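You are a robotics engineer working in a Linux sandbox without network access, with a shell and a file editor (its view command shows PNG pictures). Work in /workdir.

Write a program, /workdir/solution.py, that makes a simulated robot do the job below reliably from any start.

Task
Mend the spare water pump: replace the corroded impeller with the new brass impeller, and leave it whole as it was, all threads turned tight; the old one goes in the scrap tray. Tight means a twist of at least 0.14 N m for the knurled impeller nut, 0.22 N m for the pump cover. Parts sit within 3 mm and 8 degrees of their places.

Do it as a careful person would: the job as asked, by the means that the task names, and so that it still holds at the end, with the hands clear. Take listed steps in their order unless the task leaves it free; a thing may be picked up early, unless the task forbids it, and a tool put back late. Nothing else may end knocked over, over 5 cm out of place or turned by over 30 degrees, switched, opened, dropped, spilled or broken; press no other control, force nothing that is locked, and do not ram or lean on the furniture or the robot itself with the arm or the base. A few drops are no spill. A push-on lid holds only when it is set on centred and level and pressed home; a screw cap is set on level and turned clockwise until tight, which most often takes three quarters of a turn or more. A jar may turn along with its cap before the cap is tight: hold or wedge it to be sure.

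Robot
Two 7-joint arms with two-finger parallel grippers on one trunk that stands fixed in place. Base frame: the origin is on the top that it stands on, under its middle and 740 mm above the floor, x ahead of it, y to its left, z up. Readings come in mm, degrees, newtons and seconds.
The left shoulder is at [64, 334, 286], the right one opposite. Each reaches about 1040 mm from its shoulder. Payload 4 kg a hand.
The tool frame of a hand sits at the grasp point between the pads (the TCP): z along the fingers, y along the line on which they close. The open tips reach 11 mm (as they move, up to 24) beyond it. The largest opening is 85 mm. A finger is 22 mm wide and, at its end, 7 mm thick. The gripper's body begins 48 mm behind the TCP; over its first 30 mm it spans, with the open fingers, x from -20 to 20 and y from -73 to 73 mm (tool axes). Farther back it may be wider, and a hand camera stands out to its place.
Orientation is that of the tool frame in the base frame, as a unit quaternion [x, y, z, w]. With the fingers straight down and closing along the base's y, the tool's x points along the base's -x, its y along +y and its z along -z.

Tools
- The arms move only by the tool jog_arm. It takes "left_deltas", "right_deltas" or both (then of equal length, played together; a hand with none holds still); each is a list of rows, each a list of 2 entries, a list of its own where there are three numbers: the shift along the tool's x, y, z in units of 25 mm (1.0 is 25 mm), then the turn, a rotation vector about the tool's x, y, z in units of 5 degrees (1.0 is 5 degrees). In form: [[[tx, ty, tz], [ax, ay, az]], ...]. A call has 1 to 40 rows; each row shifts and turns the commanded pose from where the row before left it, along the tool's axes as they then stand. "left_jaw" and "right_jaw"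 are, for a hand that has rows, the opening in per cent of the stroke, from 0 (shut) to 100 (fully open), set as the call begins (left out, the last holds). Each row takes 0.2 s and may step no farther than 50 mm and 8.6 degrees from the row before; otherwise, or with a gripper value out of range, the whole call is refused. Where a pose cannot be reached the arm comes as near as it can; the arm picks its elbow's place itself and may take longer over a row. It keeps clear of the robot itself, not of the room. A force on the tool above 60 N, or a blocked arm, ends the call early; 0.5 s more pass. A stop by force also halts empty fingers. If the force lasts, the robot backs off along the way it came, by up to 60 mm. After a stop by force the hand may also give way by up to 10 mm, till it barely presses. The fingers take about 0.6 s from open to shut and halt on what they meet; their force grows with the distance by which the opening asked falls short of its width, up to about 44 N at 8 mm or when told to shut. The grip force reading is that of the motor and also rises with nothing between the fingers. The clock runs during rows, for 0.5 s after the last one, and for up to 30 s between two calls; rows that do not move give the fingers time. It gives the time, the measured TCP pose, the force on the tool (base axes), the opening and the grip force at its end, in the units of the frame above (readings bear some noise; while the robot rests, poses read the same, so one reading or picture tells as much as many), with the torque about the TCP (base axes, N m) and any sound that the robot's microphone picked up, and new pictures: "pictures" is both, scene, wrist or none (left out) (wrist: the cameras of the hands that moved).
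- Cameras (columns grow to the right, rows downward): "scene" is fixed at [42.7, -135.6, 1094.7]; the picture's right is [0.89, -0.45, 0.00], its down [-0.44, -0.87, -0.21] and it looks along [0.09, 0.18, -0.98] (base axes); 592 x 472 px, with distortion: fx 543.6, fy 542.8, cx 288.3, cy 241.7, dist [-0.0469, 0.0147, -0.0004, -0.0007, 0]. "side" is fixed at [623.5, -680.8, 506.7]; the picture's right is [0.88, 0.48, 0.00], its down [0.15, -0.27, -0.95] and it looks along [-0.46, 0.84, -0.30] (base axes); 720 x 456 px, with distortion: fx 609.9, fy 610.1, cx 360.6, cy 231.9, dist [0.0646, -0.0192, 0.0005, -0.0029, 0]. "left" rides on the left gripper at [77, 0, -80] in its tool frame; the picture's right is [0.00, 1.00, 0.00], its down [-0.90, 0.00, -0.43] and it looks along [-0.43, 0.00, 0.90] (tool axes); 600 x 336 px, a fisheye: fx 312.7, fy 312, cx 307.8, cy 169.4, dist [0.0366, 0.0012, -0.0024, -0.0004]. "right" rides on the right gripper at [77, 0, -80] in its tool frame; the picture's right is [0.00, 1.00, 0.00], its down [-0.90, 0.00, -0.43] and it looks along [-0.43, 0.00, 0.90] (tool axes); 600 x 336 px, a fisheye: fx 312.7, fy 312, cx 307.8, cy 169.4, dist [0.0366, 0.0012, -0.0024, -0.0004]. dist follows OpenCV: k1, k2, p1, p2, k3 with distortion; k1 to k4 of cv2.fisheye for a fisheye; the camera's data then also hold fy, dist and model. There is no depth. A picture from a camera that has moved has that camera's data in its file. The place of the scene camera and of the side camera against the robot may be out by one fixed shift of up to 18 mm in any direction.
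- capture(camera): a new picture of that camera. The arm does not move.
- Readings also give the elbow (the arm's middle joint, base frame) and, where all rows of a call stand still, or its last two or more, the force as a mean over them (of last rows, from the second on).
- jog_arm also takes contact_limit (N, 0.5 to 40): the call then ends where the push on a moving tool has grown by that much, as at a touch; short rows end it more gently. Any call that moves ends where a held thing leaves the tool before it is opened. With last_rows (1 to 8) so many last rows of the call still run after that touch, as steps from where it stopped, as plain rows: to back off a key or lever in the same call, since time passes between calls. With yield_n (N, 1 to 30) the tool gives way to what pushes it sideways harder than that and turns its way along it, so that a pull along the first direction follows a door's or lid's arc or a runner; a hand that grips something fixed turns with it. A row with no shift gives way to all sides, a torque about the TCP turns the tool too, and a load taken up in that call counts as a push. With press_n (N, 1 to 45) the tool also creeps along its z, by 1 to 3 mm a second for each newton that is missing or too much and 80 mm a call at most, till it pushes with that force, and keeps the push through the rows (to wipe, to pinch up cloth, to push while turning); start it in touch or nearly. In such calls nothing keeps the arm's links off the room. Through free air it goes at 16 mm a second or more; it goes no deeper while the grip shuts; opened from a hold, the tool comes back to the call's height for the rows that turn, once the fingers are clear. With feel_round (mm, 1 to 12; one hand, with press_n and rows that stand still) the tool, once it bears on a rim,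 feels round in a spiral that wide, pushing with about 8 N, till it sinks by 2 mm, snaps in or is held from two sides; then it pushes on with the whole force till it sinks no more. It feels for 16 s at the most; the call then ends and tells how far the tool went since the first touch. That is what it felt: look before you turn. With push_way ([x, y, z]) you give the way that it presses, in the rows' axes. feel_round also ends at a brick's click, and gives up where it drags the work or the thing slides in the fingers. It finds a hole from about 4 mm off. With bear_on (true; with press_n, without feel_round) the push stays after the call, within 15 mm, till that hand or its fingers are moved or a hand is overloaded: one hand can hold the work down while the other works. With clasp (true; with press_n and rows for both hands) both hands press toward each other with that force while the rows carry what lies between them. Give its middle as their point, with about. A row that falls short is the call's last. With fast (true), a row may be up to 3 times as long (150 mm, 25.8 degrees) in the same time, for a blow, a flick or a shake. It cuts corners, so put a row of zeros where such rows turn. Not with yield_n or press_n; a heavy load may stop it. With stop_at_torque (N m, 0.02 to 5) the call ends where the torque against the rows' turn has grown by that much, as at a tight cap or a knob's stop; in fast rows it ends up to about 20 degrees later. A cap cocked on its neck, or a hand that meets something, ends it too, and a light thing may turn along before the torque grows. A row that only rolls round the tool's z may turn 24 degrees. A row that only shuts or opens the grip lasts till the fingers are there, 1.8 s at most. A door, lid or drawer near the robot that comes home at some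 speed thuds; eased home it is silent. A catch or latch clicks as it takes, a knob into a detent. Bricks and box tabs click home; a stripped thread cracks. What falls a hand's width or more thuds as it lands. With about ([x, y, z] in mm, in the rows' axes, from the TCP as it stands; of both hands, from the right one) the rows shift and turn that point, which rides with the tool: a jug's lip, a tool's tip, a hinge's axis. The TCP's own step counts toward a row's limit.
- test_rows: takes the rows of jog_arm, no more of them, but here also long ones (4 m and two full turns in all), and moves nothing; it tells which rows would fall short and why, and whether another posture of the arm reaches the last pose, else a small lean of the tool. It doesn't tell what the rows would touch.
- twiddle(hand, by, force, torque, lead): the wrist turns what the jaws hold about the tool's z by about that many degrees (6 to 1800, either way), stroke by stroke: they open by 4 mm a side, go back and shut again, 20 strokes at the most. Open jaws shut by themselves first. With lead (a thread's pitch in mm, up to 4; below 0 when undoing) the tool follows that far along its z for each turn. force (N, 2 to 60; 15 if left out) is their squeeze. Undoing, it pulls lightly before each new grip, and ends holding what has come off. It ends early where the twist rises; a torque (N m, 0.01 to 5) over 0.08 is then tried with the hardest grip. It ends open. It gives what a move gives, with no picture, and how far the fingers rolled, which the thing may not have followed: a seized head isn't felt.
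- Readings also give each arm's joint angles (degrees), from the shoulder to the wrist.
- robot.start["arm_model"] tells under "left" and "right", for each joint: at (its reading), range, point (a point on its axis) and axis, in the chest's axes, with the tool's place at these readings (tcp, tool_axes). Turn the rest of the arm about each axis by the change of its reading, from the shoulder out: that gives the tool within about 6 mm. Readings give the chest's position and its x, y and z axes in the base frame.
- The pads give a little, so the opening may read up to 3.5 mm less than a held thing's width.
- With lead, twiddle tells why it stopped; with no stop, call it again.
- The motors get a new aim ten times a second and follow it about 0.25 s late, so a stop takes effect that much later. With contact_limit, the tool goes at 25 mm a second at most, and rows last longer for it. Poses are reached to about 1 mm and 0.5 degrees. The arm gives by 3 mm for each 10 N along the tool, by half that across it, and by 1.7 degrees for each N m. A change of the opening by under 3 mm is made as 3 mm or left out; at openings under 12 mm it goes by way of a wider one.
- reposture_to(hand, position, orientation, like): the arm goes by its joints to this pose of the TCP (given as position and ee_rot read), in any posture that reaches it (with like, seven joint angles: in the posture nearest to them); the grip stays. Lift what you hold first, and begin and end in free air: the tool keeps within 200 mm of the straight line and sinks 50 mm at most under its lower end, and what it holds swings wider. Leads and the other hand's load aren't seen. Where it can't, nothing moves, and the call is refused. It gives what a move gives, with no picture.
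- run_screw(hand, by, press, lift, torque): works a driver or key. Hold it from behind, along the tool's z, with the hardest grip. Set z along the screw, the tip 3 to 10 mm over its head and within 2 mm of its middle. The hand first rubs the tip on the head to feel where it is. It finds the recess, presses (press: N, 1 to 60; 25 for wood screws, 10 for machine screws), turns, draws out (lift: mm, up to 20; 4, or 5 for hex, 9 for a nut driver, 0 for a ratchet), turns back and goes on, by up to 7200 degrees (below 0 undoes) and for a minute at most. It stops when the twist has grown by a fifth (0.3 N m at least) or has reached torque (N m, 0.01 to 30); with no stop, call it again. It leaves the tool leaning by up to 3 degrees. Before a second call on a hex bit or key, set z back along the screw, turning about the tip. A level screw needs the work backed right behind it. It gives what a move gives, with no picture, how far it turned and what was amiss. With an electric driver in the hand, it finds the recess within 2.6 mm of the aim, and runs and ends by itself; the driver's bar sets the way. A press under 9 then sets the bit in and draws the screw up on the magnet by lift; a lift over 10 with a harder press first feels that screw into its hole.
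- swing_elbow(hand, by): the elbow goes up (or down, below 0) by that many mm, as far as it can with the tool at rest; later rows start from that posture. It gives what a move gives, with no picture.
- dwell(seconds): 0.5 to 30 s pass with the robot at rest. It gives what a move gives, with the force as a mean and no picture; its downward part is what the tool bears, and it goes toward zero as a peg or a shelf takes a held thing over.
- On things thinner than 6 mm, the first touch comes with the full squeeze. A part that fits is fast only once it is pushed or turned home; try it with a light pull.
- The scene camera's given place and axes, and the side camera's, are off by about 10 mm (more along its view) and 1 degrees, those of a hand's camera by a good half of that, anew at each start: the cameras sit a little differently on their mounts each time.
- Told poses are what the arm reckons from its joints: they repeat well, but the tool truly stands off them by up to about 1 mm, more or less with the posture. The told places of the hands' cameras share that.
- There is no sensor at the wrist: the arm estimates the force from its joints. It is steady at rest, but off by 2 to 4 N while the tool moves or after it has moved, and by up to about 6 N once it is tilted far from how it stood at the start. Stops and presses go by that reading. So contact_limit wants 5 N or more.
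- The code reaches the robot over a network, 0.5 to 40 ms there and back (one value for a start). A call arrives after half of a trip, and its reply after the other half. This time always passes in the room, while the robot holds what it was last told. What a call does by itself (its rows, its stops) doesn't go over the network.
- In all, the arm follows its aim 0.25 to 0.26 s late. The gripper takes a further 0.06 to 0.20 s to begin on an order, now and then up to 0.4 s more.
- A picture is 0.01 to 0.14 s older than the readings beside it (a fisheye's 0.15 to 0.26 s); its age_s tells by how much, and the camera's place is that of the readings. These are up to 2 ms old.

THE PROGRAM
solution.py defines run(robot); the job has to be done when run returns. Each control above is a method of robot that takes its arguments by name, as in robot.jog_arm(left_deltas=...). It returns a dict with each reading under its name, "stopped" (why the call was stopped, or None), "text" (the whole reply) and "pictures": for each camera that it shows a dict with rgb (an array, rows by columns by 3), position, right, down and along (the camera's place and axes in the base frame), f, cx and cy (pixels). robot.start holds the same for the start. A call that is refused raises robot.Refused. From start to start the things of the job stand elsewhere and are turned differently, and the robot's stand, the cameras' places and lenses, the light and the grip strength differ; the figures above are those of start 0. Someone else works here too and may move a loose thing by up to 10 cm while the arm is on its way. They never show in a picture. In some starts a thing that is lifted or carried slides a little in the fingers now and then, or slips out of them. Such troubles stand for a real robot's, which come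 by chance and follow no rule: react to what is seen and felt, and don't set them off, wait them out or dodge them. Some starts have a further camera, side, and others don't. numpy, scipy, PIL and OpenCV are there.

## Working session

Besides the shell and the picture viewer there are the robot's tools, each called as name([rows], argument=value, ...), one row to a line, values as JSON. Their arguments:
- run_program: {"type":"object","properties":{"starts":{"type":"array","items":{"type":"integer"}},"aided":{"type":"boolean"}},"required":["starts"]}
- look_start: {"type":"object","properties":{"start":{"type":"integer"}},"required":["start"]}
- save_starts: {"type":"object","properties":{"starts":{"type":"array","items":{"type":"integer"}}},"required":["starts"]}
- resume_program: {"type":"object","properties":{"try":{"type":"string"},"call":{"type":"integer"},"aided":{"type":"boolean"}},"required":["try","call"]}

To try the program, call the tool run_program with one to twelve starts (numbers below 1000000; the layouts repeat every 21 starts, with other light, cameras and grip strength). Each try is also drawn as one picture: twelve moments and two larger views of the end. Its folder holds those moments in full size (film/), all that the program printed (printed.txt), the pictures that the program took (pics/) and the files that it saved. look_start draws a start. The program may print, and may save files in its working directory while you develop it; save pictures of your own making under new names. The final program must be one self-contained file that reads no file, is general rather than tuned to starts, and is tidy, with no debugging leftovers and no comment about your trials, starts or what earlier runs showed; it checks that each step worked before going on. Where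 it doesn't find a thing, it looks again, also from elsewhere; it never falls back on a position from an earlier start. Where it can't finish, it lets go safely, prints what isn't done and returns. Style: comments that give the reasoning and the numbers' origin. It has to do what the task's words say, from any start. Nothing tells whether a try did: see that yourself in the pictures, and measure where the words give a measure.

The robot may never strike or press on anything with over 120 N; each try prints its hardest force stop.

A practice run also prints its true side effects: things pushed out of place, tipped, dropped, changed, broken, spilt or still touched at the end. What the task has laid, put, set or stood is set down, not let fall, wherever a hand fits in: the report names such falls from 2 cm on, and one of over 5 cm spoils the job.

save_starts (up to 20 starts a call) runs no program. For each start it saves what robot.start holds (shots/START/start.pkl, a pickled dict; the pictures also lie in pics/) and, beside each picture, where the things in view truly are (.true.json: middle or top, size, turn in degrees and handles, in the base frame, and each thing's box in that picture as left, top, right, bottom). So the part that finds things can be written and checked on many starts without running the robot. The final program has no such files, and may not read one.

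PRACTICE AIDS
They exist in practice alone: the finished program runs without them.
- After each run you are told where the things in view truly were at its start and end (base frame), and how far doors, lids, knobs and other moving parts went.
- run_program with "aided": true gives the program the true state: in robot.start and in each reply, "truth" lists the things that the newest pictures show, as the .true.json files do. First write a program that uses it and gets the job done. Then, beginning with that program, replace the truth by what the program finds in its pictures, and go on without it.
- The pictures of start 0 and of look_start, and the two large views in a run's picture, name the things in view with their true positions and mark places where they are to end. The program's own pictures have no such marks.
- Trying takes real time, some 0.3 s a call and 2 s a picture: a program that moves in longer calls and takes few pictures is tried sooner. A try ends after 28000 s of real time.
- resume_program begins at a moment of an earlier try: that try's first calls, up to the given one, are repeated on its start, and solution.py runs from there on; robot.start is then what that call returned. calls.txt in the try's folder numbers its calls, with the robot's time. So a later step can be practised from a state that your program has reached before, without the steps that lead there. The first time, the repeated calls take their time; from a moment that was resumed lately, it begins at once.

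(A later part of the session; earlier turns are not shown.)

View /workdir/v/z.png

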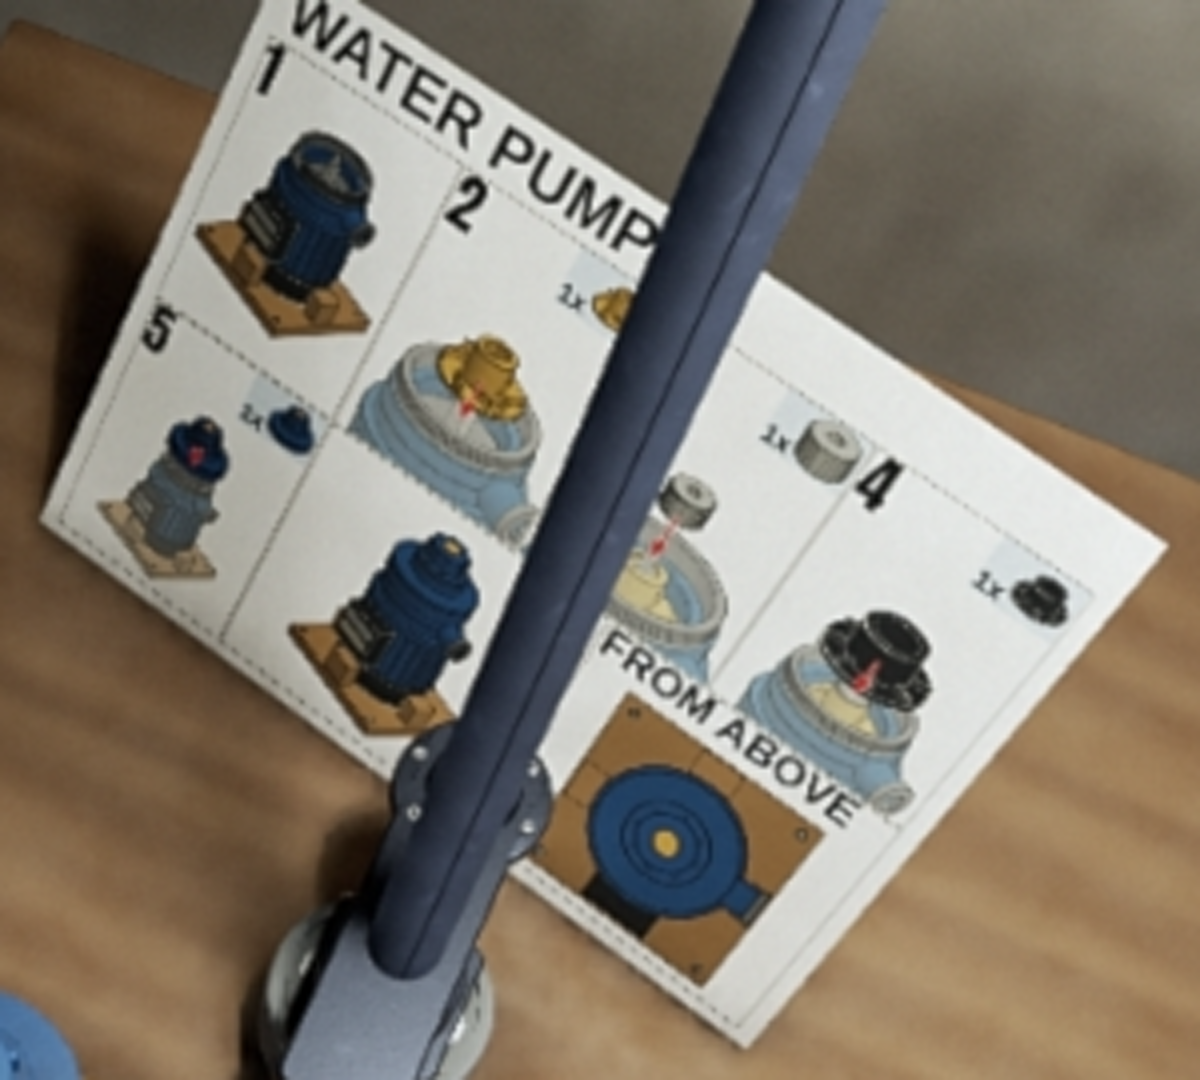

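View /workdir/v/scene_b.png

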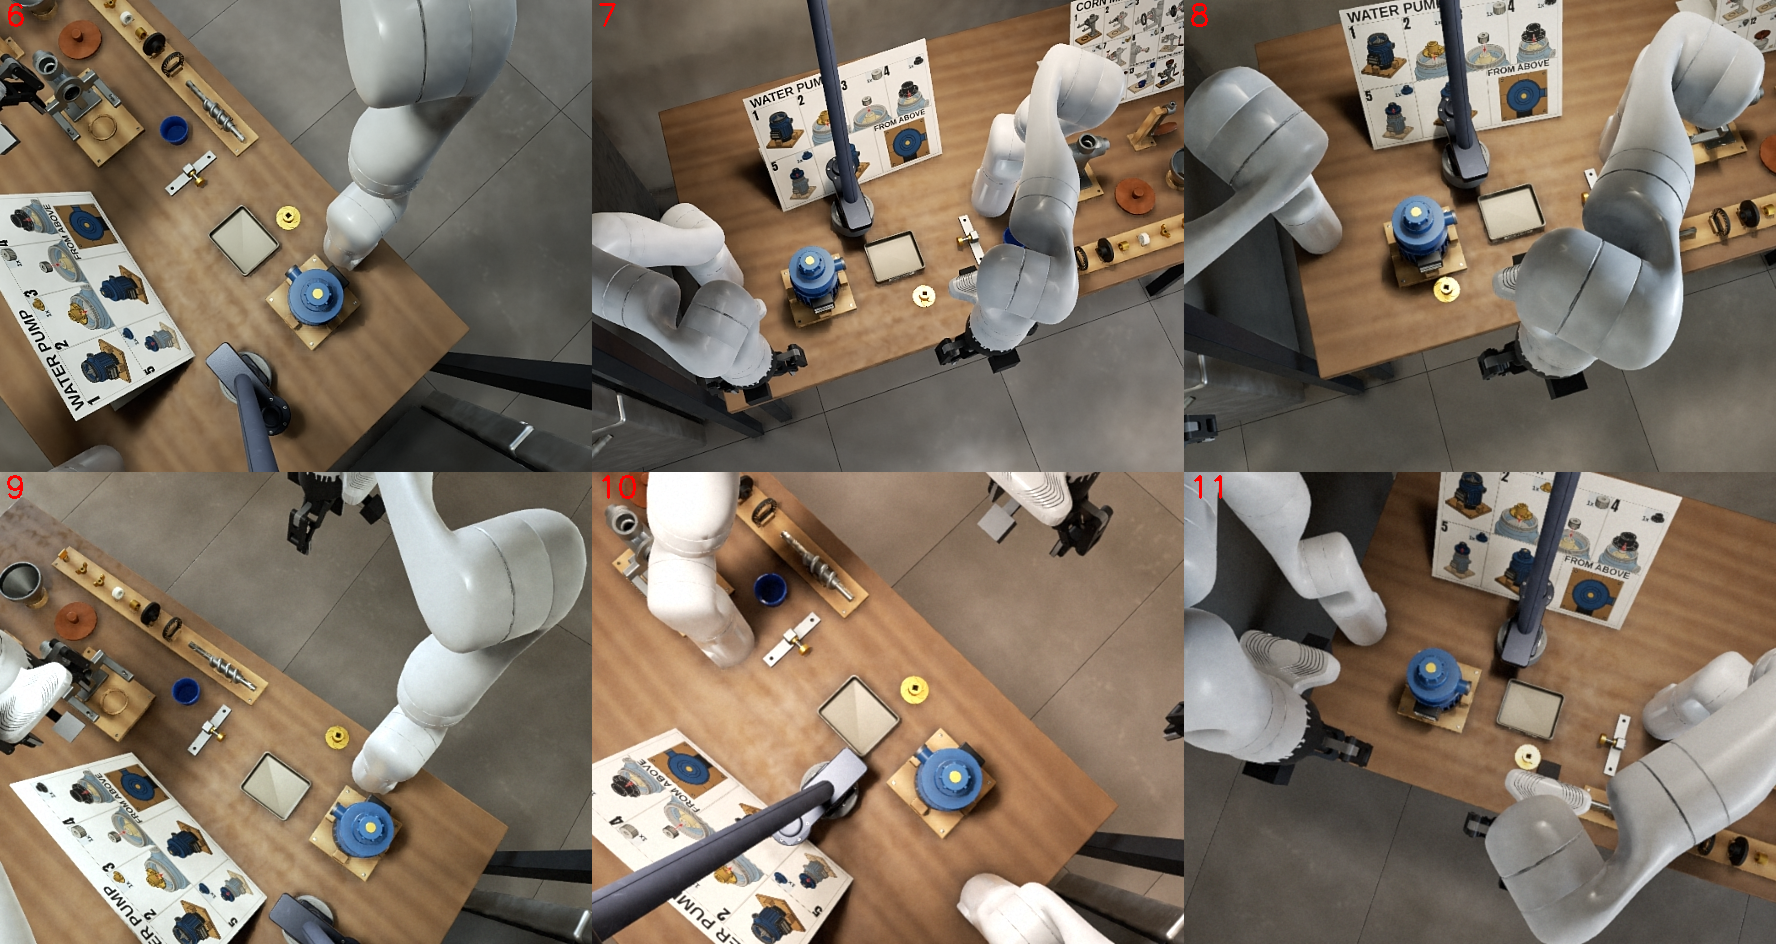

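View /workdir/v/scene_c.png

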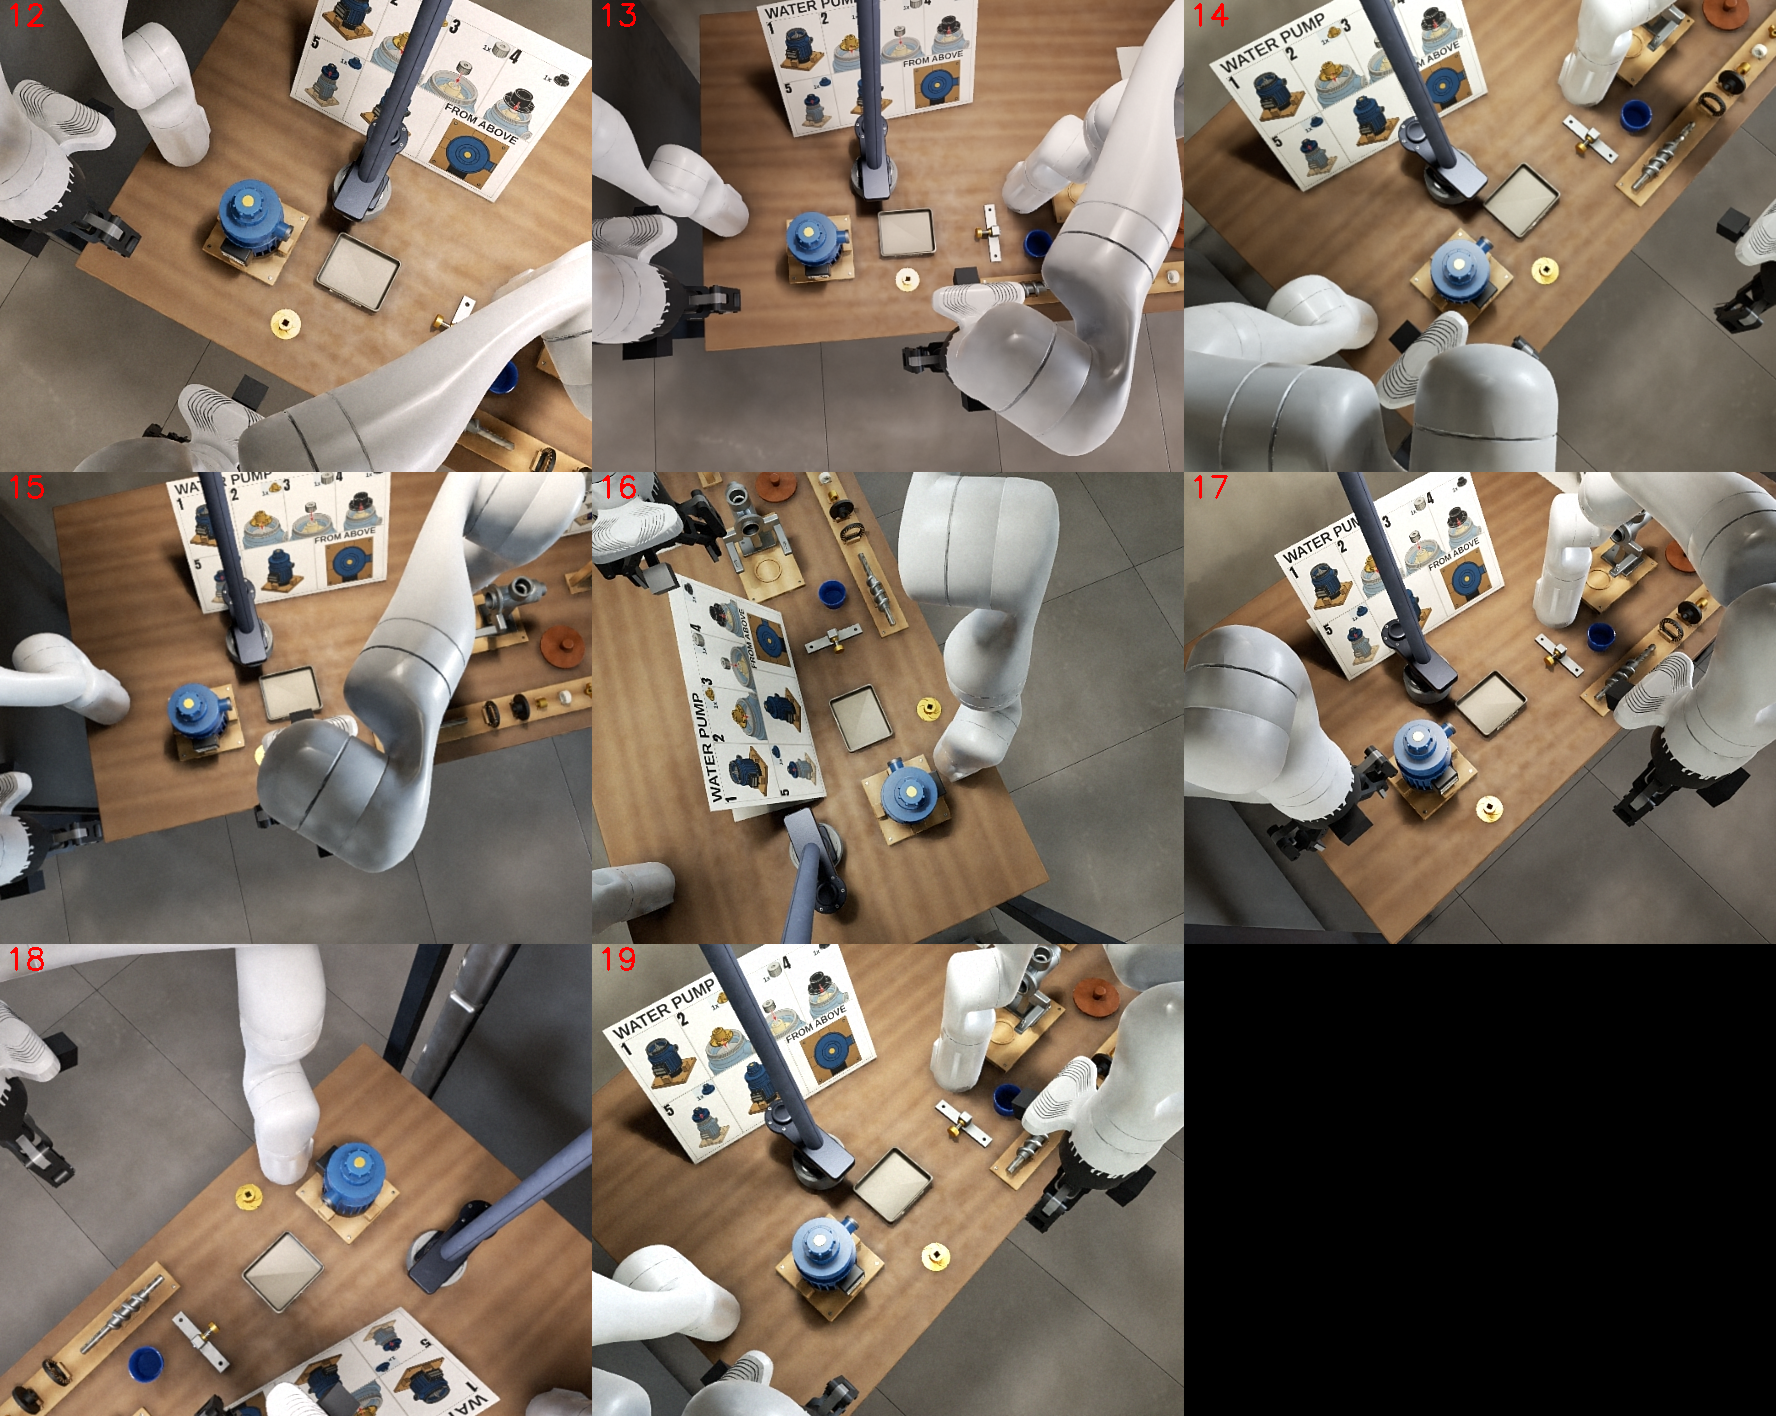

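```bash
cd /workdir
cat > dev.py <<'E'
import numpy as np, cv2, pickle, json
from scipy.spatial.transform import Rotation as Rot
np.set_printoptions(precision=2, suppress=True, linewidth=160)
def down(yaw):
    """tool z down, tool x (camera side) toward azimuth yaw"""
    c,s=np.cos(np.radians(yaw)),np.sin(np.radians(yaw))
    return np.array([[c,s,0],[s,-c,0],[0,0,-1.]])
def yaw_of(R): return np.degrees(np.arctan2(R[1,0],R[0,0]))
class D:
    def __init__(s,robot):
        s.r=robot; s.last=robot.start; s.n=0; s.shots=[]
    def pose(s,h='left'):
        return np.array(s.last[h+'_position'],float), Rot.from_quat(s.last[h+'_ee_rot']).as_matrix()
    def show(s,tag,h='left',full=False):
        L=s.last; p,R=s.pose(h)
        print(f"[{tag}] t={L['time_s']} p={p} yaw={yaw_of(R):.1f} tilt={np.degrees(np.arccos(min(1,-R[2,2]))):.2f} F={L[h+'_ft_force']} T={L[h+'_ft_torque']} w={L[h+'_width']} g={L[h+'_finger_force']} q={L[h+'_joint angles']} stop={L['stopped']}")
        std=('time_s','left_','right_','chest')
        for ln in L['text'].split('\n'):
            if full or not ln.startswith(std): print('     >',ln[:400])
    def call(s,name,tag=None,h='left',**k):
        s.last=getattr(s.r,name)(**k); s.show(tag or name,h); return s.last
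    def rows(s,p0,R0,p1,R1,step=40,turn=8):
        rv=Rot.from_matrix(R0.T@R1).as_rotvec()
        n=int(max(1,np.ceil(np.linalg.norm(p1-p0)/step),np.ceil(np.degrees(np.linalg.norm(rv))/turn)))
        out=[];R=R0
        for i in range(n):
            out.append([list(map(float,R.T@(p1-p0)/n/25)),list(map(float,np.degrees(rv)/n/5))])
            R=R@Rot.from_rotvec(rv/n).as_matrix()
        return out
    def go(s,p,yaw=None,h='left',jaw=None,step=40,turn=8,tag='go',R=None,**k):
        p0,R0=s.pose(h)
        R1=R if R is not None else (R0 if yaw is None else down(yaw))
        rows=s.rows(p0,R0,np.array(p,float),R1,step,turn)
        while rows:
            a={h+'_deltas':rows[:40]}; rows=rows[40:]
            if jaw is not None: a[h+'_jaw']=jaw/0.85
            s.call('jog_arm',tag,h,**a,**k)
            if s.last['stopped']: break
        return s.last
    def jaw(s,w,h='left',n=1,**k):
        return s.call('jog_arm',f'jaw{w}',h,**{h+'_deltas':[[[0,0,0],[0,0,0]]]*n,h+'_jaw':w/0.85},**k)
    def snap(s,name,cam='left'):
        r=s.r.capture(camera=cam); pic=r['pictures'][cam]
        cv2.imwrite(name+'.png',pic['rgb'][:,:,::-1])
        pickle.dump((pic,{k:v for k,v in s.last.items() if k!='pictures'},r.get('truth')),open(name+'.pkl','wb'))
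        return r
E
cat > solution.py <<'E'
import sys,os; sys.path.insert(0,'/workdir')
from dev import *
def run(robot):
    print(os.getcwd()); print(robot.start.get('truth'))
    d=D(robot)
    p0,R0=d.pose()
    r=robot.test_rows(left_deltas=d.rows(p0,R0,np.array([150,-130,300.]),down(-90),1000,200)); print({k:v for k,v in r.items()})
    d.go([300,-450,470],180,h='right')
    d.go([250,-50,400],-135)
    d.go([150,-130,330],-90)
    r=d.snap('a0'); print(r.keys(), r['text'])
    d.go([150,-130,260],-90); d.snap('a1')
    d.go([150,-130,260],0); d.snap('a2')
    d.go([150,-130,260],90); d.snap('a3')
    d.go([150,-130,220],0); d.snap('a4')
    d.go([150,-130,188],0,step=10,contact_limit=10); d.snap('a5')
    d.jaw(0); d.snap('a6'); d.snap('s0','side')
    d.call('twiddle',hand='left',by=-360,force=40,lead=-3)
    d.snap('a7'); d.snap('s1','side')
E
```

```text
(no output)
```

run_program(starts=[0], aided=true)

```text
start 0: the program ran to its end; ended at 67 s after 21 calls; force stops 0; side effects: none; picture: runs/002_start0/film.png
truly, at the start (base frame, mm): new brass impeller middle [262.0, -32.0, 12.0], turned 66.0 degrees; pump cover middle [150.0, -130.0, 169.0], turned 90.0 degrees; scrap tray top [130.0, 60.0, 4.0], turned 0.0 degrees
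truly, at the end (base frame, mm): new brass impeller middle [262.0, -32.0, 12.0], turned 66.0 degrees; pump cover middle [150.0, -130.0, 171.0], turned 90.0 degrees; scrap tray top [130.0, 60.0, 4.0], turned 0.0 degrees; scrap tray middle [130.0, 60.0, 11.0], turned 90.0 degrees; yoke middle [145.0, 236.0, 19.0], turned 90.0 degrees; leaflet middle [-198.0, 131.0, 133.0], turned 100.0 degrees
0.11, 0.13, 0.11] w=85.1 g=0.0 q=[83.9, 21.7, 8.1, 75.1, -2.9, 83.3, 13.6] stop=None
     > left joints allow a turn about the tool's z of: [210.0, -220.0]
     > hardest press of base, trunk or arm so far: 54 N
     > stops so far: 1
dict_keys(['stopped', 'text', 'taken', 'truth', 'pictures']) taken
[go] t=6.4 p=[ 149.8 -129.9  261. ] yaw=-90.4 tilt=0.16 F=[0.0, 0.5, 0.5] T=[-0.26, 0.01, 0.02] w=85.1 g=0.0 q=[83.4, 23.8, 6.8, 84.8, -2.8, 71.5, 14.1] stop=None
     > left joints allow a turn about the tool's z of: [220.0, -220.0]
     > hardest press of base, trunk or arm so far: 54 N
     > stops so far: 1
[go] t=9.3 p=[ 149.6 -130.7  259. ] yaw=0.1 tilt=0.36 F=[-0.1, 2.4, -1.0] T=[-0.4, 0.07, 0.16] w=85.1 g=0.0 q=[96.8, 25.3, 27.6, 85.4, -12.2, 72.5, -67.9] stop=None
     > left joints allow a turn about the tool's z of: [310.0, -130.0]
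     > hardest press of base, trunk or arm so far: 54 N
     > stops so far: 1
[go] t=12.3 p=[ 150.1 -129.6  260.6] yaw=90.1 tilt=0.36 F=[0.5, 1.8, 0.2] T=[-0.16, 0.16, -0.06] w=85.1 g=0.1 q=[109.8, 28.4, 48.7, 86.4, -21.7, 74.6, -149.0] stop=None
     > left joints allow a turn about the tool's z of: [360.0, -40.0]
     > hardest press of base, trunk or arm so far: 54 N
     > stops so far: 1
[go] t=15.2 p=[ 150.9 -129.2  219.5] yaw=-0.3 tilt=0.32 F=[0.2, 2.1, 0.1] T=[-0.44, 0.15, 0.12] w=85.1 g=0.0 q=[95.2, 27.1, 25.1, 89.8, -12.3, 66.1, -67.1] stop=None
     > left joints allow a turn about the tool's z of: [310.0, -130.0]
     > hardest press of base, trunk or arm so far: 54 N
     > stops so far: 1
[go] t=17.1 p=[ 149.9 -129.8  187.9] yaw=0.3 tilt=0.36 F=[-0.7, 1.7, 0.4] T=[-0.31, -0.26, 0.09] w=85.1 g=0.1 q=[95.2, 29.0, 24.5, 93.2, -13.0, 60.7, -67.3] stop=None
     > left joints allow a turn about the tool's z of: [310.0, -130.0]
     > hardest press of base, trunk or arm so far: 54 N
     > stops so far: 1
[jaw0] t=18.7 p=[ 149.9 -130.   188.3] yaw=0.3 tilt=0.34 F=[-1.4, 2.5, 0.2] T=[-0.45, -0.37, 0.1] w=56.0 g=43.4 q=[95.2, 28.9, 24.5, 93.2, -13.0, 60.6, -67.3] stop=None
     > left joints allow a turn about the tool's z of: [310.0, -130.0]
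     > hardest press of base, trunk or arm so far: 54 N
     > stops so far: 1
[twiddle] t=66.7 p=[ 149.4 -129.8  191.1] yaw=-0.5 tilt=0.51 F=[-0.9, 0.3, -0.7] T=[-0.08, 0.07, -0.08] w=70.4 g=0.0 q=[86.7, 28.1, 11.5, 92.1, -5.8, 60.8, -73.2] stop=None
     > hardest press of base, trunk or arm so far: 54 N
     > stops so far: 1
     > fingers rolled: -360.0
     > strokes: 5
```

```bash
cd /workdir; ls -R runs/002_start0 | head -70; head -c 3500 runs/002_start0/printed.txt; cat runs/002_start0/calls.txt | cut -c1-200
```

```text
runs/002_start0:
a0.pkl
a0.png
a1.pkl
a1.png
a2.pkl
a2.png
a3.pkl
a3.png
a4.pkl
a4.png
a5.pkl
a5.png
a6.pkl
a6.png
a7.pkl
a7.png
calls.txt
film
film.png
pics
printed.txt
s0.pkl
s0.png
s1.pkl
s1.png
solution.py

runs/002_start0/film:
00_0s.png
01_0s.png
02_5s.png
03_5s.png
04_12s.png
05_12s.png
06_19s.png
07_19s.png
08_67s.png
09_67s.png
10_67s.png
11_67s.png

runs/002_start0/pics:
000_left.json
000_left.png
000_right.json
000_right.png
000_scene.json
000_scene.png
000_side.json
000_side.png
006_left.json
006_left.png
008_left.json
008_left.png
010_left.json
010_left.png
013_left.json
013_left.png
015_left.json
015_left.png
017_left.json
017_left.png
020_left.json
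020_left.png
021_side.json
021_side.png
024_left.json
024_left.png
025_side.json
/workdir/runs/002_start0
[{'name': 'new brass impeller', 'centre': [262.0, -32.0, 12.0], 'size': [52.0, 52.0, 24.0], 'yaw': 66.0, 'tilt': 0, 'foot_top_z': [0.0, 24.0]}, {'name': 'pump cover', 'centre': [150.0, -130.0, 169.0], 'size': [94.0, 94.0, 58.0], 'yaw': 90.0, 'tilt': 0, 'foot_top_z': [140.0, 198.0]}, {'name': 'scrap tray', 'top': [130.0, 60.0, 4.0], 'size': [90.0, 110.0], 'yaw': 0.0}]
{'stopped': None, 'text': 'every row is in reach', 'every row is in reach': '', 'truth': [{'name': 'new brass impeller', 'centre': [262.0, -32.0, 12.0], 'size': [52.0, 52.0, 24.0], 'yaw': 66.0, 'tilt': 0, 'foot_top_z': [0.0, 24.0]}, {'name': 'pump cover', 'centre': [150.0, -130.0, 169.0], 'size': [94.0, 94.0, 58.0], 'yaw': 90.0, 'tilt': 0, 'foot_top_z': [140.0, 198.0]}, {'name': 'scrap tray', 'top': [130.0, 60.0, 4.0], 'size': [90.0, 110.0], 'yaw': 0.0}], 'pictures': {}}
[go] t=2.0 p=[ 290.7 -354.   477.2] yaw=-171.9 tilt=3.32 F=[-0.4, 6.1, 2.5] T=[-0.23, -0.22, -0.22] w=84.8 g=0.0 q=[80.0, -23.5, 51.1, 83.6, 16.1, 111.9, 162.6] stop=stopped in row 6 (right hand): the arm was blocked (forearm on something outside); the commanded pose is now the measured one
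     > right joints allow a turn about the tool's z of: [360.0, -30.0]
     > the right forearm leant on something, up to 57 N
     > hardest press of base, trunk or arm so far: 54 N
     > stops so far: 1
     > stopped in row 6 (right hand): the arm was blocked (forearm on something outside); the commanded pose is now the measured one
[go] t=3.7 p=[248.9 -49.9 400.1] yaw=-135.1 tilt=0.11 F=[1.7, 2.5, -0.4] T=[-0.48, 0.46, 0.02] w=85.1 g=0.2 q=[65.5, 15.3, 3.0, 71.5, -0.7, 93.4, 72.4] stop=None
     > left joints allow a turn about the tool's z of: [110.0, -260.0]
     > hardest press of base, trunk or arm so far: 54 N
     > stops so far: 1
[go] t=5.4 p=[ 151.1 -129.9  330.1] yaw=-89.7 tilt=0.11 F=[-0.2, 0.7, 0.5] T=[-0.11, 0.13, 0.11] w=85.1 g=0.0 q=[83.9, 21.7, 8.1, 75.1, -2.9, 83.3, 13.6] stop=None
     > left joints allow a turn about the tool's z of: [210.0, -220.0]
     > hardest press of base, trunk or arm so far: 54 N
     > stops so far: 1
dict_keys(['stopped', 'text', 'taken', 'truth', 'pictures']) taken
[go] t=6.4 p=[ 149.8 -129.9  261. ] yaw=-90.4 tilt=0.16 F=[0.0, 0.5, 0.5] T=[-0.26, 0.01, 0.02] w=85.1 g=0.0 q=[83.4, 23.8, 6.8, 84.8, -2.8, 71.5, 14.1] stop=None
     > left joints allow a turn about the tool's z of: [220.0, -220.0]
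     > hardest press of base, trunk or arm so far: 54 N
     > stops so far: 1
[go] t=9.3 p=[ 149.6 -130.7  259. ] yaw=0.1 tilt=0.36 F=[-0.1, 2.4, -1.0] T=[-0.4, 0.07, 0.16] w=85.1 g=0.0 q=[96.8, 25.3, 27.6, 85.4, -12.2, 72.5, -67.9] stop=None
     > left joints allow a turn about the tool's z of: [310.0, -130.0]
     > hardest press of base, trunk or arm so far: 54 N
     > stops so far: 1
[go] t=12.3 p=[ 150.1 -129.6  260.6] yaw=90.1 tilt=0.36 F=[0.5, 1.8, 0.2] T=[-0.16, 0.16, -0.06] w=85.1 g=0.1 q=[109.8, 28.4, 48.7, 86.4, -21.7, 74.6, -149.0] stop=None
     > left joints allow a turn about the tool's z of: [360.0, -40.0]
     > hardest press of base, trunk or arm so far: 54 N
     > stops so far: 1
[go] t=15.2 p=[ 150.9 -129.2  219.5] yaw=-0.3 tilt=0.32 F=[0.2, 2.1, 0.1] T=[-0.44, 0.15, 0.12] w=85.1 g=0.0 q=[95.2, 27.1, 25.1, 89.8, -12.3, 66.1, -67.1] stop=None
     > left joints allow a turn about the tool's z of: [310.0, -130.0]
     > hardest press of base, trunk or arm so far: 54 N
     > stops so far: 1
[go] t=17.1 p=[ 149.9 -129.8  187.9] yaw=0.1 0.1 s test_rows
2 2.0 s jog_arm
3 3.7 s jog_arm
4 5.4 s jog_arm
5 5.4 s capture
6 6.4 s jog_arm
7 6.4 s capture
8 9.3 s jog_arm
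9 9.3 s capture
10 12.3 s jog_arm
11 12.3 s capture
12 15.2 s jog_arm
13 15.3 s capture
14 17.1 s jog_arm
15 17.1 s capture
16 18.7 s jog_arm
17 18.8 s capture
18 18.8 s capture
19 66.7 s twiddle
20 66.7 s capture
21 66.7 s capture
```

View /workdir/runs/002_start0/film.png

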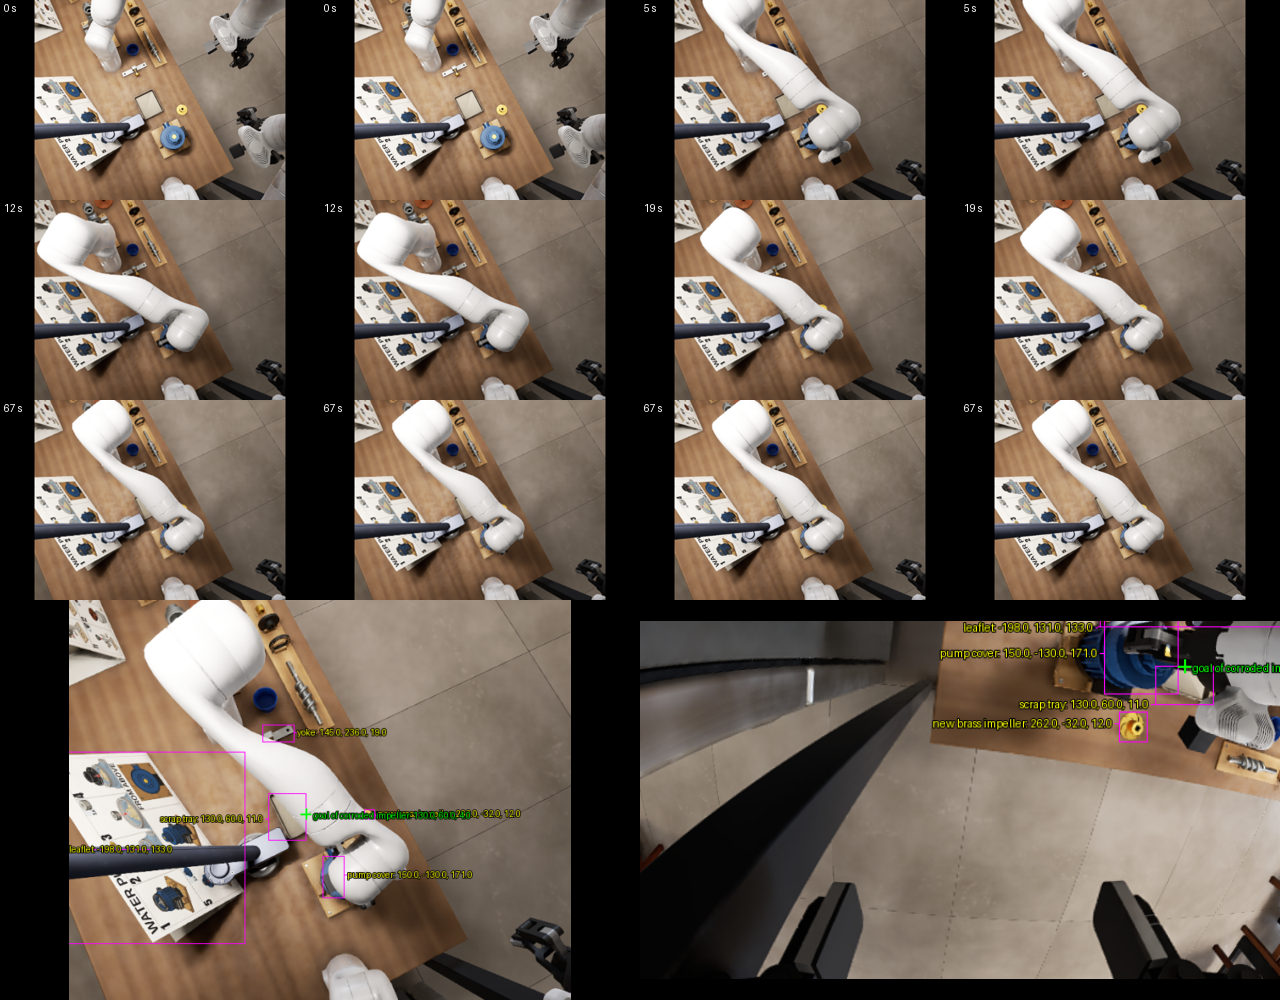

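```bash
cd /workdir; cat > mont.py <<'E'
import sys,cv2,numpy as np
# mont.py cols scale files...  -> v/m.png
cols=int(sys.argv[1]); sc=float(sys.argv[2]); ims=[]
for f in sys.argv[3:]:
    crop=None
    if '@' in f: f,c=f.split('@'); crop=list(map(int,c.split(',')))
    i=cv2.imread(f)
    if crop: i=i[crop[1]:crop[3],crop[0]:crop[2]]
    i=cv2.resize(i,None,fx=sc,fy=sc,interpolation=cv2.INTER_CUBIC if sc>=1 else cv2.INTER_AREA)
    cv2.putText(i,'/'.join(f.split('/')[-2:])[:-4][-28:],(3,14),0,0.5,(0,255,0),1); ims.append(i)
h=max(i.shape[0] for i in ims); w=max(i.shape[1] for i in ims)
ims=[cv2.copyMakeBorder(i,0,h-i.shape[0],0,w-i.shape[1],0) for i in ims]
while len(ims)%cols: ims.append(ims[0]*0)
cv2.imwrite('/workdir/v/m.png',np.vstack([np.hstack(ims[i:i+cols]) for i in range(0,len(ims),cols)]))
E
R=runs/002_start0; python3 mont.py 2 1.2 $R/a0.png $R/a1.png $R/a2.png $R/a4.png $R/a5.png $R/a6.png
```

```text
(no output)
```

View /workdir/v/m.png

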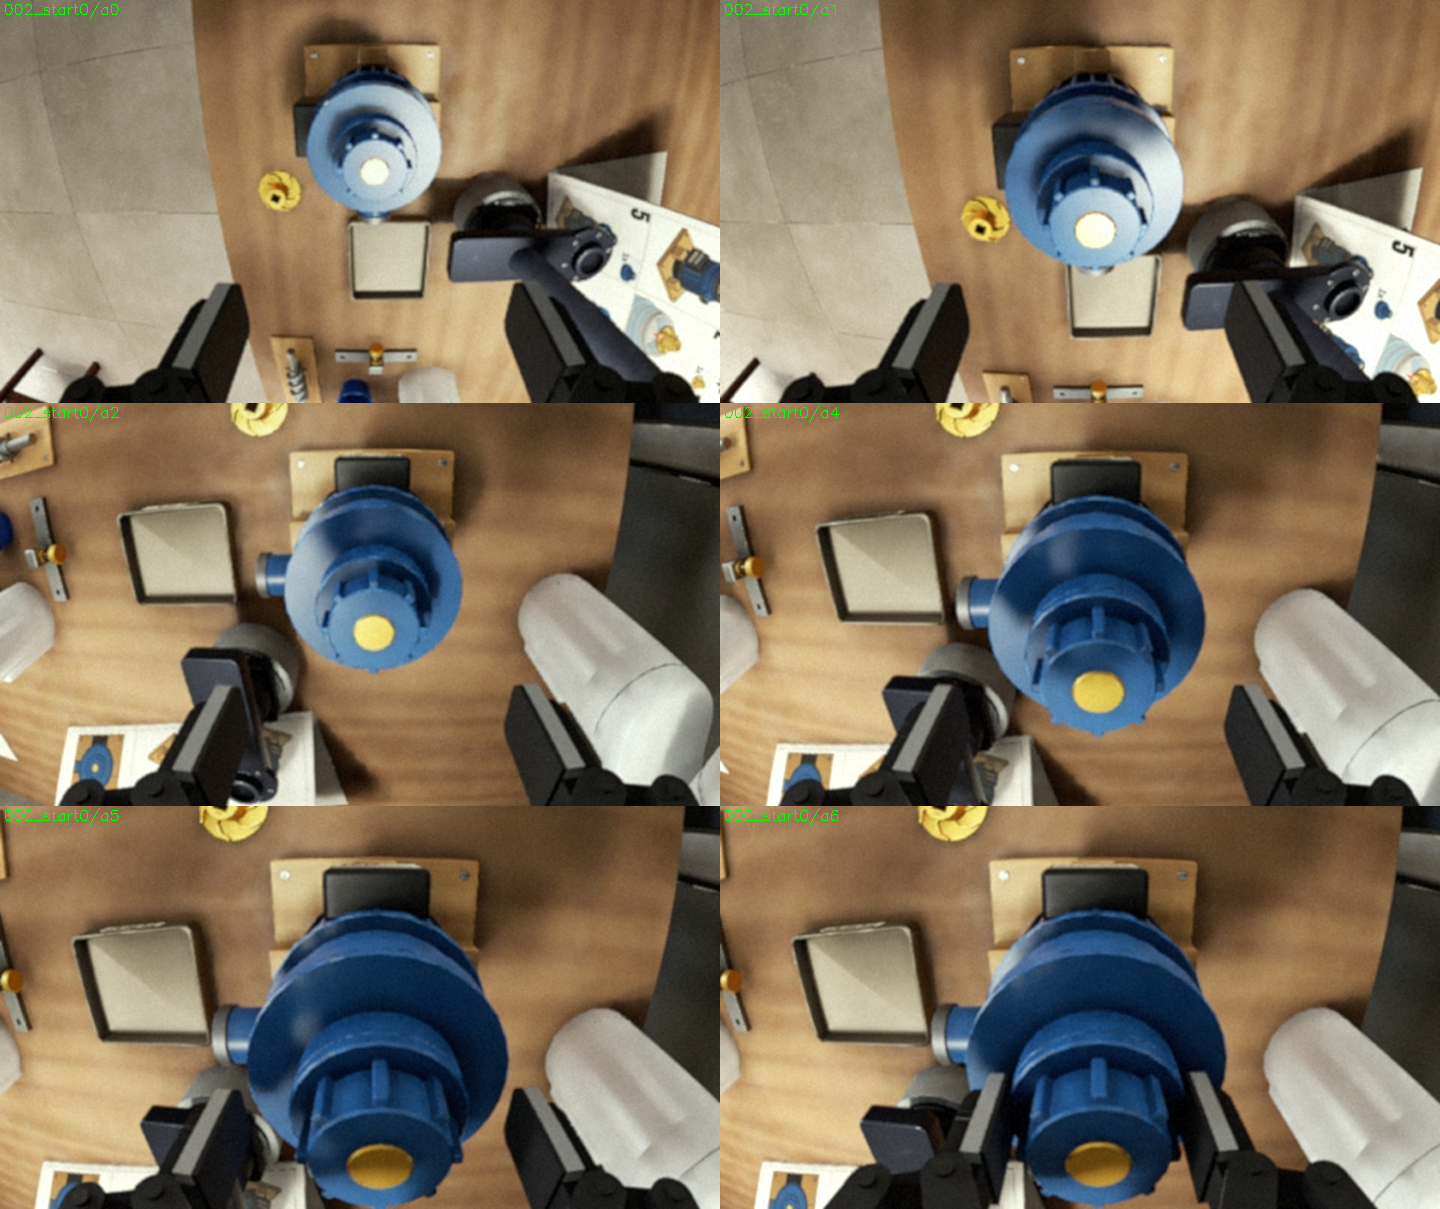

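```bash
cd /workdir; sed -i "s/std=('time_s','left_','right_','chest')/std=('time_s','left_','right_','chest','left joints allow','right joints allow','hardest press','stops so far')/" dev.py
cat > solution.py <<'E'
import sys,os; sys.path.insert(0,'/workdir')
from dev import *
def tr(r):
    for t in r.get('truth') or []:
        if t['name'][:4] not in ('leaf','yoke','feed','smal','grin'): print('    T',t)
def run(robot):
    d=D(robot)
    d.go([150,-130,199],0,step=10)
    for i in range(5):
        d.call('twiddle',hand='left',by=-360,force=40,lead=-2.5)
        tr(d.snap(f'b{i}'))
        if d.last['left_finger_force']>5: break
    p,R=d.pose()
    d.go(p+[0,0,20],step=5,contact_limit=10); tr(d.snap('c0')); tr(d.snap('s0','side'))
    d.go(p+[0,0,70],step=10); tr(d.snap('c1'));tr(d.snap('s1','side'))
    d.go([260,-190,p[2]+70],0); tr(d.snap('s2','side'))
E
```

```text
(no output)
```

resume_program(try="002_start0", call=21, aided=true)

```text
start 0: the program ran to its end; ended at 97 s after 11 calls; force stops 0; side effects: none; picture: runs/003_start0/film.png
truly, at the start (base frame, mm): new brass impeller middle [262.0, -32.0, 12.0], turned 66.0 degrees; pump cover middle [150.0, -130.0, 169.0], turned 90.0 degrees; scrap tray top [130.0, 60.0, 4.0], turned 0.0 degrees
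truly, at the end (base frame, mm): new brass impeller middle [262.0, -32.0, 12.0], turned 66.0 degrees; pump cover middle [150.0, -130.0, 172.0], turned -160.0 degrees; scrap tray top [130.0, 60.0, 4.0], turned 0.0 degrees; scrap tray middle [130.0, 60.0, 11.0], turned 90.0 degrees
    T {'name': 'pump cover', 'centre': [150.0, -130.0, 172.0], 'size': [94.0, 94.0, 58.0], 'yaw': -160.0, 'tilt': 0, 'foot_top_z': [143.0, 201.0]}
    T {'name': 'scrap tray', 'top': [130.0, 60.0, 4.0], 'size': [90.0, 110.0], 'yaw': 0.0}
    T {'name': 'scrap tray', 'centre': [130.0, 60.0, 11.0], 'size': [120.0, 100.0, 22.0], 'yaw': 90.0, 'tilt': 0, 'foot_top_z': [0.0, 22.0]}
[go] t=94.5 p=[ 150.7 -131.3  259.9] yaw=-69.8 tilt=0.51 F=[0.5, 2.2, -1.5] T=[-0.26, 0.15, -0.15] w=0.0 g=29.8 q=[73.6, 24.2, -7.8, 84.8, 3.6, 70.7, -12.1] stop=stopped in row 7 (left hand): the held thing left the tool; the commanded pose is now the measured one
     > stopped in row 7 (left hand): the held thing left the tool; the commanded pose is now the measured one
    T {'name': 'new brass impeller', 'centre': [262.0, -32.0, 12.0], 'size': [52.0, 52.0, 24.0], 'yaw': 66.0, 'tilt': 0, 'foot_top_z': [0.0, 24.0]}
    T {'name': 'pump cover', 'centre': [150.0, -130.0, 172.0], 'size': [94.0, 94.0, 58.0], 'yaw': -160.0, 'tilt': 0, 'foot_top_z': [143.0, 201.0]}
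    T {'name': 'scrap tray', 'top': [130.0, 60.0, 4.0], 'size': [90.0, 110.0], 'yaw': 0.0}
    T {'name': 'scrap tray', 'centre': [130.0, 60.0, 11.0], 'size': [120.0, 100.0, 22.0], 'yaw': 90.0, 'tilt': 0, 'foot_top_z': [0.0, 22.0]}
    T {'name': 'new brass impeller', 'centre': [262.0, -32.0, 12.0], 'size': [52.0, 52.0, 24.0], 'yaw': 66.0, 'tilt': 0, 'foot_top_z': [0.0, 24.0]}
    T {'name': 'pump cover', 'centre': [150.0, -130.0, 172.0], 'size': [94.0, 94.0, 58.0], 'yaw': -160.0, 'tilt': 0, 'foot_top_z': [143.0, 201.0]}
    T {'name': 'scrap tray', 'top': [130.0, 60.0, 4.0], 'size': [90.0, 110.0], 'yaw': 0.0}
    T {'name': 'scrap tray', 'centre': [130.0, 60.0, 11.0], 'size': [120.0, 100.0, 22.0], 'yaw': 90.0, 'tilt': 0, 'foot_top_z': [0.0, 22.0]}
[go] t=96.9 p=[ 259.9 -189.9  275.4] yaw=0.3 tilt=0.11 F=[-0.3, 1.5, -1.0] T=[-0.29, 0.09, -0.2] w=0.0 g=31.5 q=[73.2, 35.7, 8.6, 62.2, -5.0, 82.5, -65.7] stop=None
    T {'name': 'new brass impeller', 'centre': [262.0, -32.0, 12.0], 'size': [52.0, 52.0, 24.0], 'yaw': 66.0, 'tilt': 0, 'foot_top_z': [0.0, 24.0]}
    T {'name': 'pump cover', 'centre': [150.0, -130.0, 172.0], 'size': [94.0, 94.0, 58.0], 'yaw': -160.0, 'tilt': 0, 'foot_top_z': [143.0, 201.0]}
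    T {'name': 'scrap tray', 'top': [130.0, 60.0, 4.0], 'size': [90.0, 110.0], 'yaw': 0.0}
    T {'name': 'scrap tray', 'centre': [130.0, 60.0, 11.0], 'size': [120.0, 100.0, 22.0], 'yaw': 90.0, 'tilt': 0, 'foot_top_z': [0.0, 22.0]}
```

```bash
cd /workdir; grep -v "^    T" runs/003_start0/printed.txt | cut -c1-330; grep "pump cover" runs/003_start0/printed.txt | uniq| cut -c1-200
```

```text
[go] t=67.5 p=[ 150.4 -129.8  199. ] yaw=0.0 tilt=0.00 F=[-1.4, 1.8, -1.2] T=[-0.4, -0.01, -0.14] w=70.4 g=0.2 q=[86.5, 27.3, 11.6, 91.8, -6.0, 61.5, -73.3] stop=None
[twiddle] t=91.6 p=[ 150.5 -131.6  205.6] yaw=-69.6 tilt=0.41 F=[0.3, 0.9, -0.8] T=[-0.2, 0.17, 0.04] w=40.0 g=41.3 q=[73.9, 27.2, -7.2, 90.7, 3.8, 62.0, -12.4] stop=the grip shut on nothing
     > fingers rolled: -110.0
     > strokes: 2
     > stopped: the grip shut on nothing
[go] t=92.7 p=[ 150.5 -131.6  205.6] yaw=-69.6 tilt=0.41 F=[0.2, 1.0, -1.7] T=[-0.24, 0.19, 0.05] w=40.0 g=41.4 q=[73.9, 27.2, -7.3, 90.7, 3.8, 61.9, -12.5] stop=stopped in row 3 (left hand): the force on the tool changed by as much as was asked; the commanded pose now lies on the row's line, as far along as the tool got
     > stopped in row 3 (left hand): the force on the tool changed by as much as was asked; the commanded pose now lies on the row's line, as far along as the tool got
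[go] t=94.5 p=[ 150.7 -131.3  259.9] yaw=-69.8 tilt=0.51 F=[0.5, 2.2, -1.5] T=[-0.26, 0.15, -0.15] w=0.0 g=29.8 q=[73.6, 24.2, -7.8, 84.8, 3.6, 70.7, -12.1] stop=stopped in row 7 (left hand): the held thing left the tool; the commanded pose is now the measured one
     > stopped in row 7 (left hand): the held thing left the tool; the commanded pose is now the measured one
[go] t=96.9 p=[ 259.9 -189.9  275.4] yaw=0.3 tilt=0.11 F=[-0.3, 1.5, -1.0] T=[-0.29, 0.09, -0.2] w=0.0 g=31.5 q=[73.2, 35.7, 8.6, 62.2, -5.0, 82.5, -65.7] stop=None
    T {'name': 'pump cover', 'centre': [150.0, -130.0, 172.0], 'size': [94.0, 94.0, 58.0], 'yaw': -160.0, 'tilt': 0, 'foot_top_z': [143.0, 201.0]}
```

```bash
cd /workdir
python3 - <<'E'
s=open('/workdir/dev.py').read()
s=s.replace("s.shots=[]","s.shots=[]; s.cmd={}")
s=s.replace("""        s.last=getattr(s.r,name)(**k); s.show(tag or name,h); return s.last""",
"""        s.last=getattr(s.r,name)(**k); s.show(tag or name,h)
        if name not in('jog_arm','dwell') or s.last['stopped'] or 'press_n' in k or 'yield_n' in k: s.cmd.pop(h,None)
        return s.last""")
s=s.replace("""        p0,R0=s.pose(h)
        R1=R""","""        p0,R0=s.cmd.get(h) or s.pose(h)
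        R1=R""")
s=s.replace("""        while rows:
            a=""","""        s.cmd[h]=(np.array(p,float),R1)
        while rows:
            a=""")
s+='''
def tr(r):
    for t in r.get('truth') or []:
        if t['name'][:4] not in ('leaf','yoke','feed','smal','grin','scra','frid'): print('    T',t['name'],t.get('centre'),t.get('size'),'yaw',t.get('yaw'),'tilt',t.get('tilt'),t.get('foot_top_z'))
'''
s=s.replace("""q={L[h+'_joint angles']} ""","""q7={L[h+'_joint angles'][6]} """).replace("if full or not ln.startswith(std)","if (full or not ln.startswith(std)) and not ln.startswith('stopped')")
s=s.replace("stop={L['stopped']}","stop={(L['stopped'] or '')[:90]}")
open('/workdir/dev.py','w').write(s)
E
cat > solution.py <<'E'
import sys,os; sys.path.insert(0,'/workdir')
from dev import *
def run(robot):
    d=D(robot)
    C=np.array([150,-130,0.]); z=191.
    for i in range(12):
        d.go(C+[0,0,z],-90,jaw=70,turn=20)
        d.jaw(0)
        d.go(C+[0,0,z+0.5],0,turn=15)
        d.go(C+[0,0,z+1.0],90,turn=15); z+=1.0
        tr(d.snap(f'b{i}'))
        d.go(C+[0,0,z+5],step=1,contact_limit=8)
        if not d.last['stopped']: break
        d.go(C+[0,0,z])
        d.jaw(70)
    tr(d.snap('c0')); tr(d.snap('s0','side'))
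    d.go(C+[0,0,z+70],step=10,contact_limit=10); tr(d.snap('c1'));tr(d.snap('s1','side'))
    d.go([260,-190,z+70],0); tr(d.snap('s2','side'))
E
```

```text
(no output)
```

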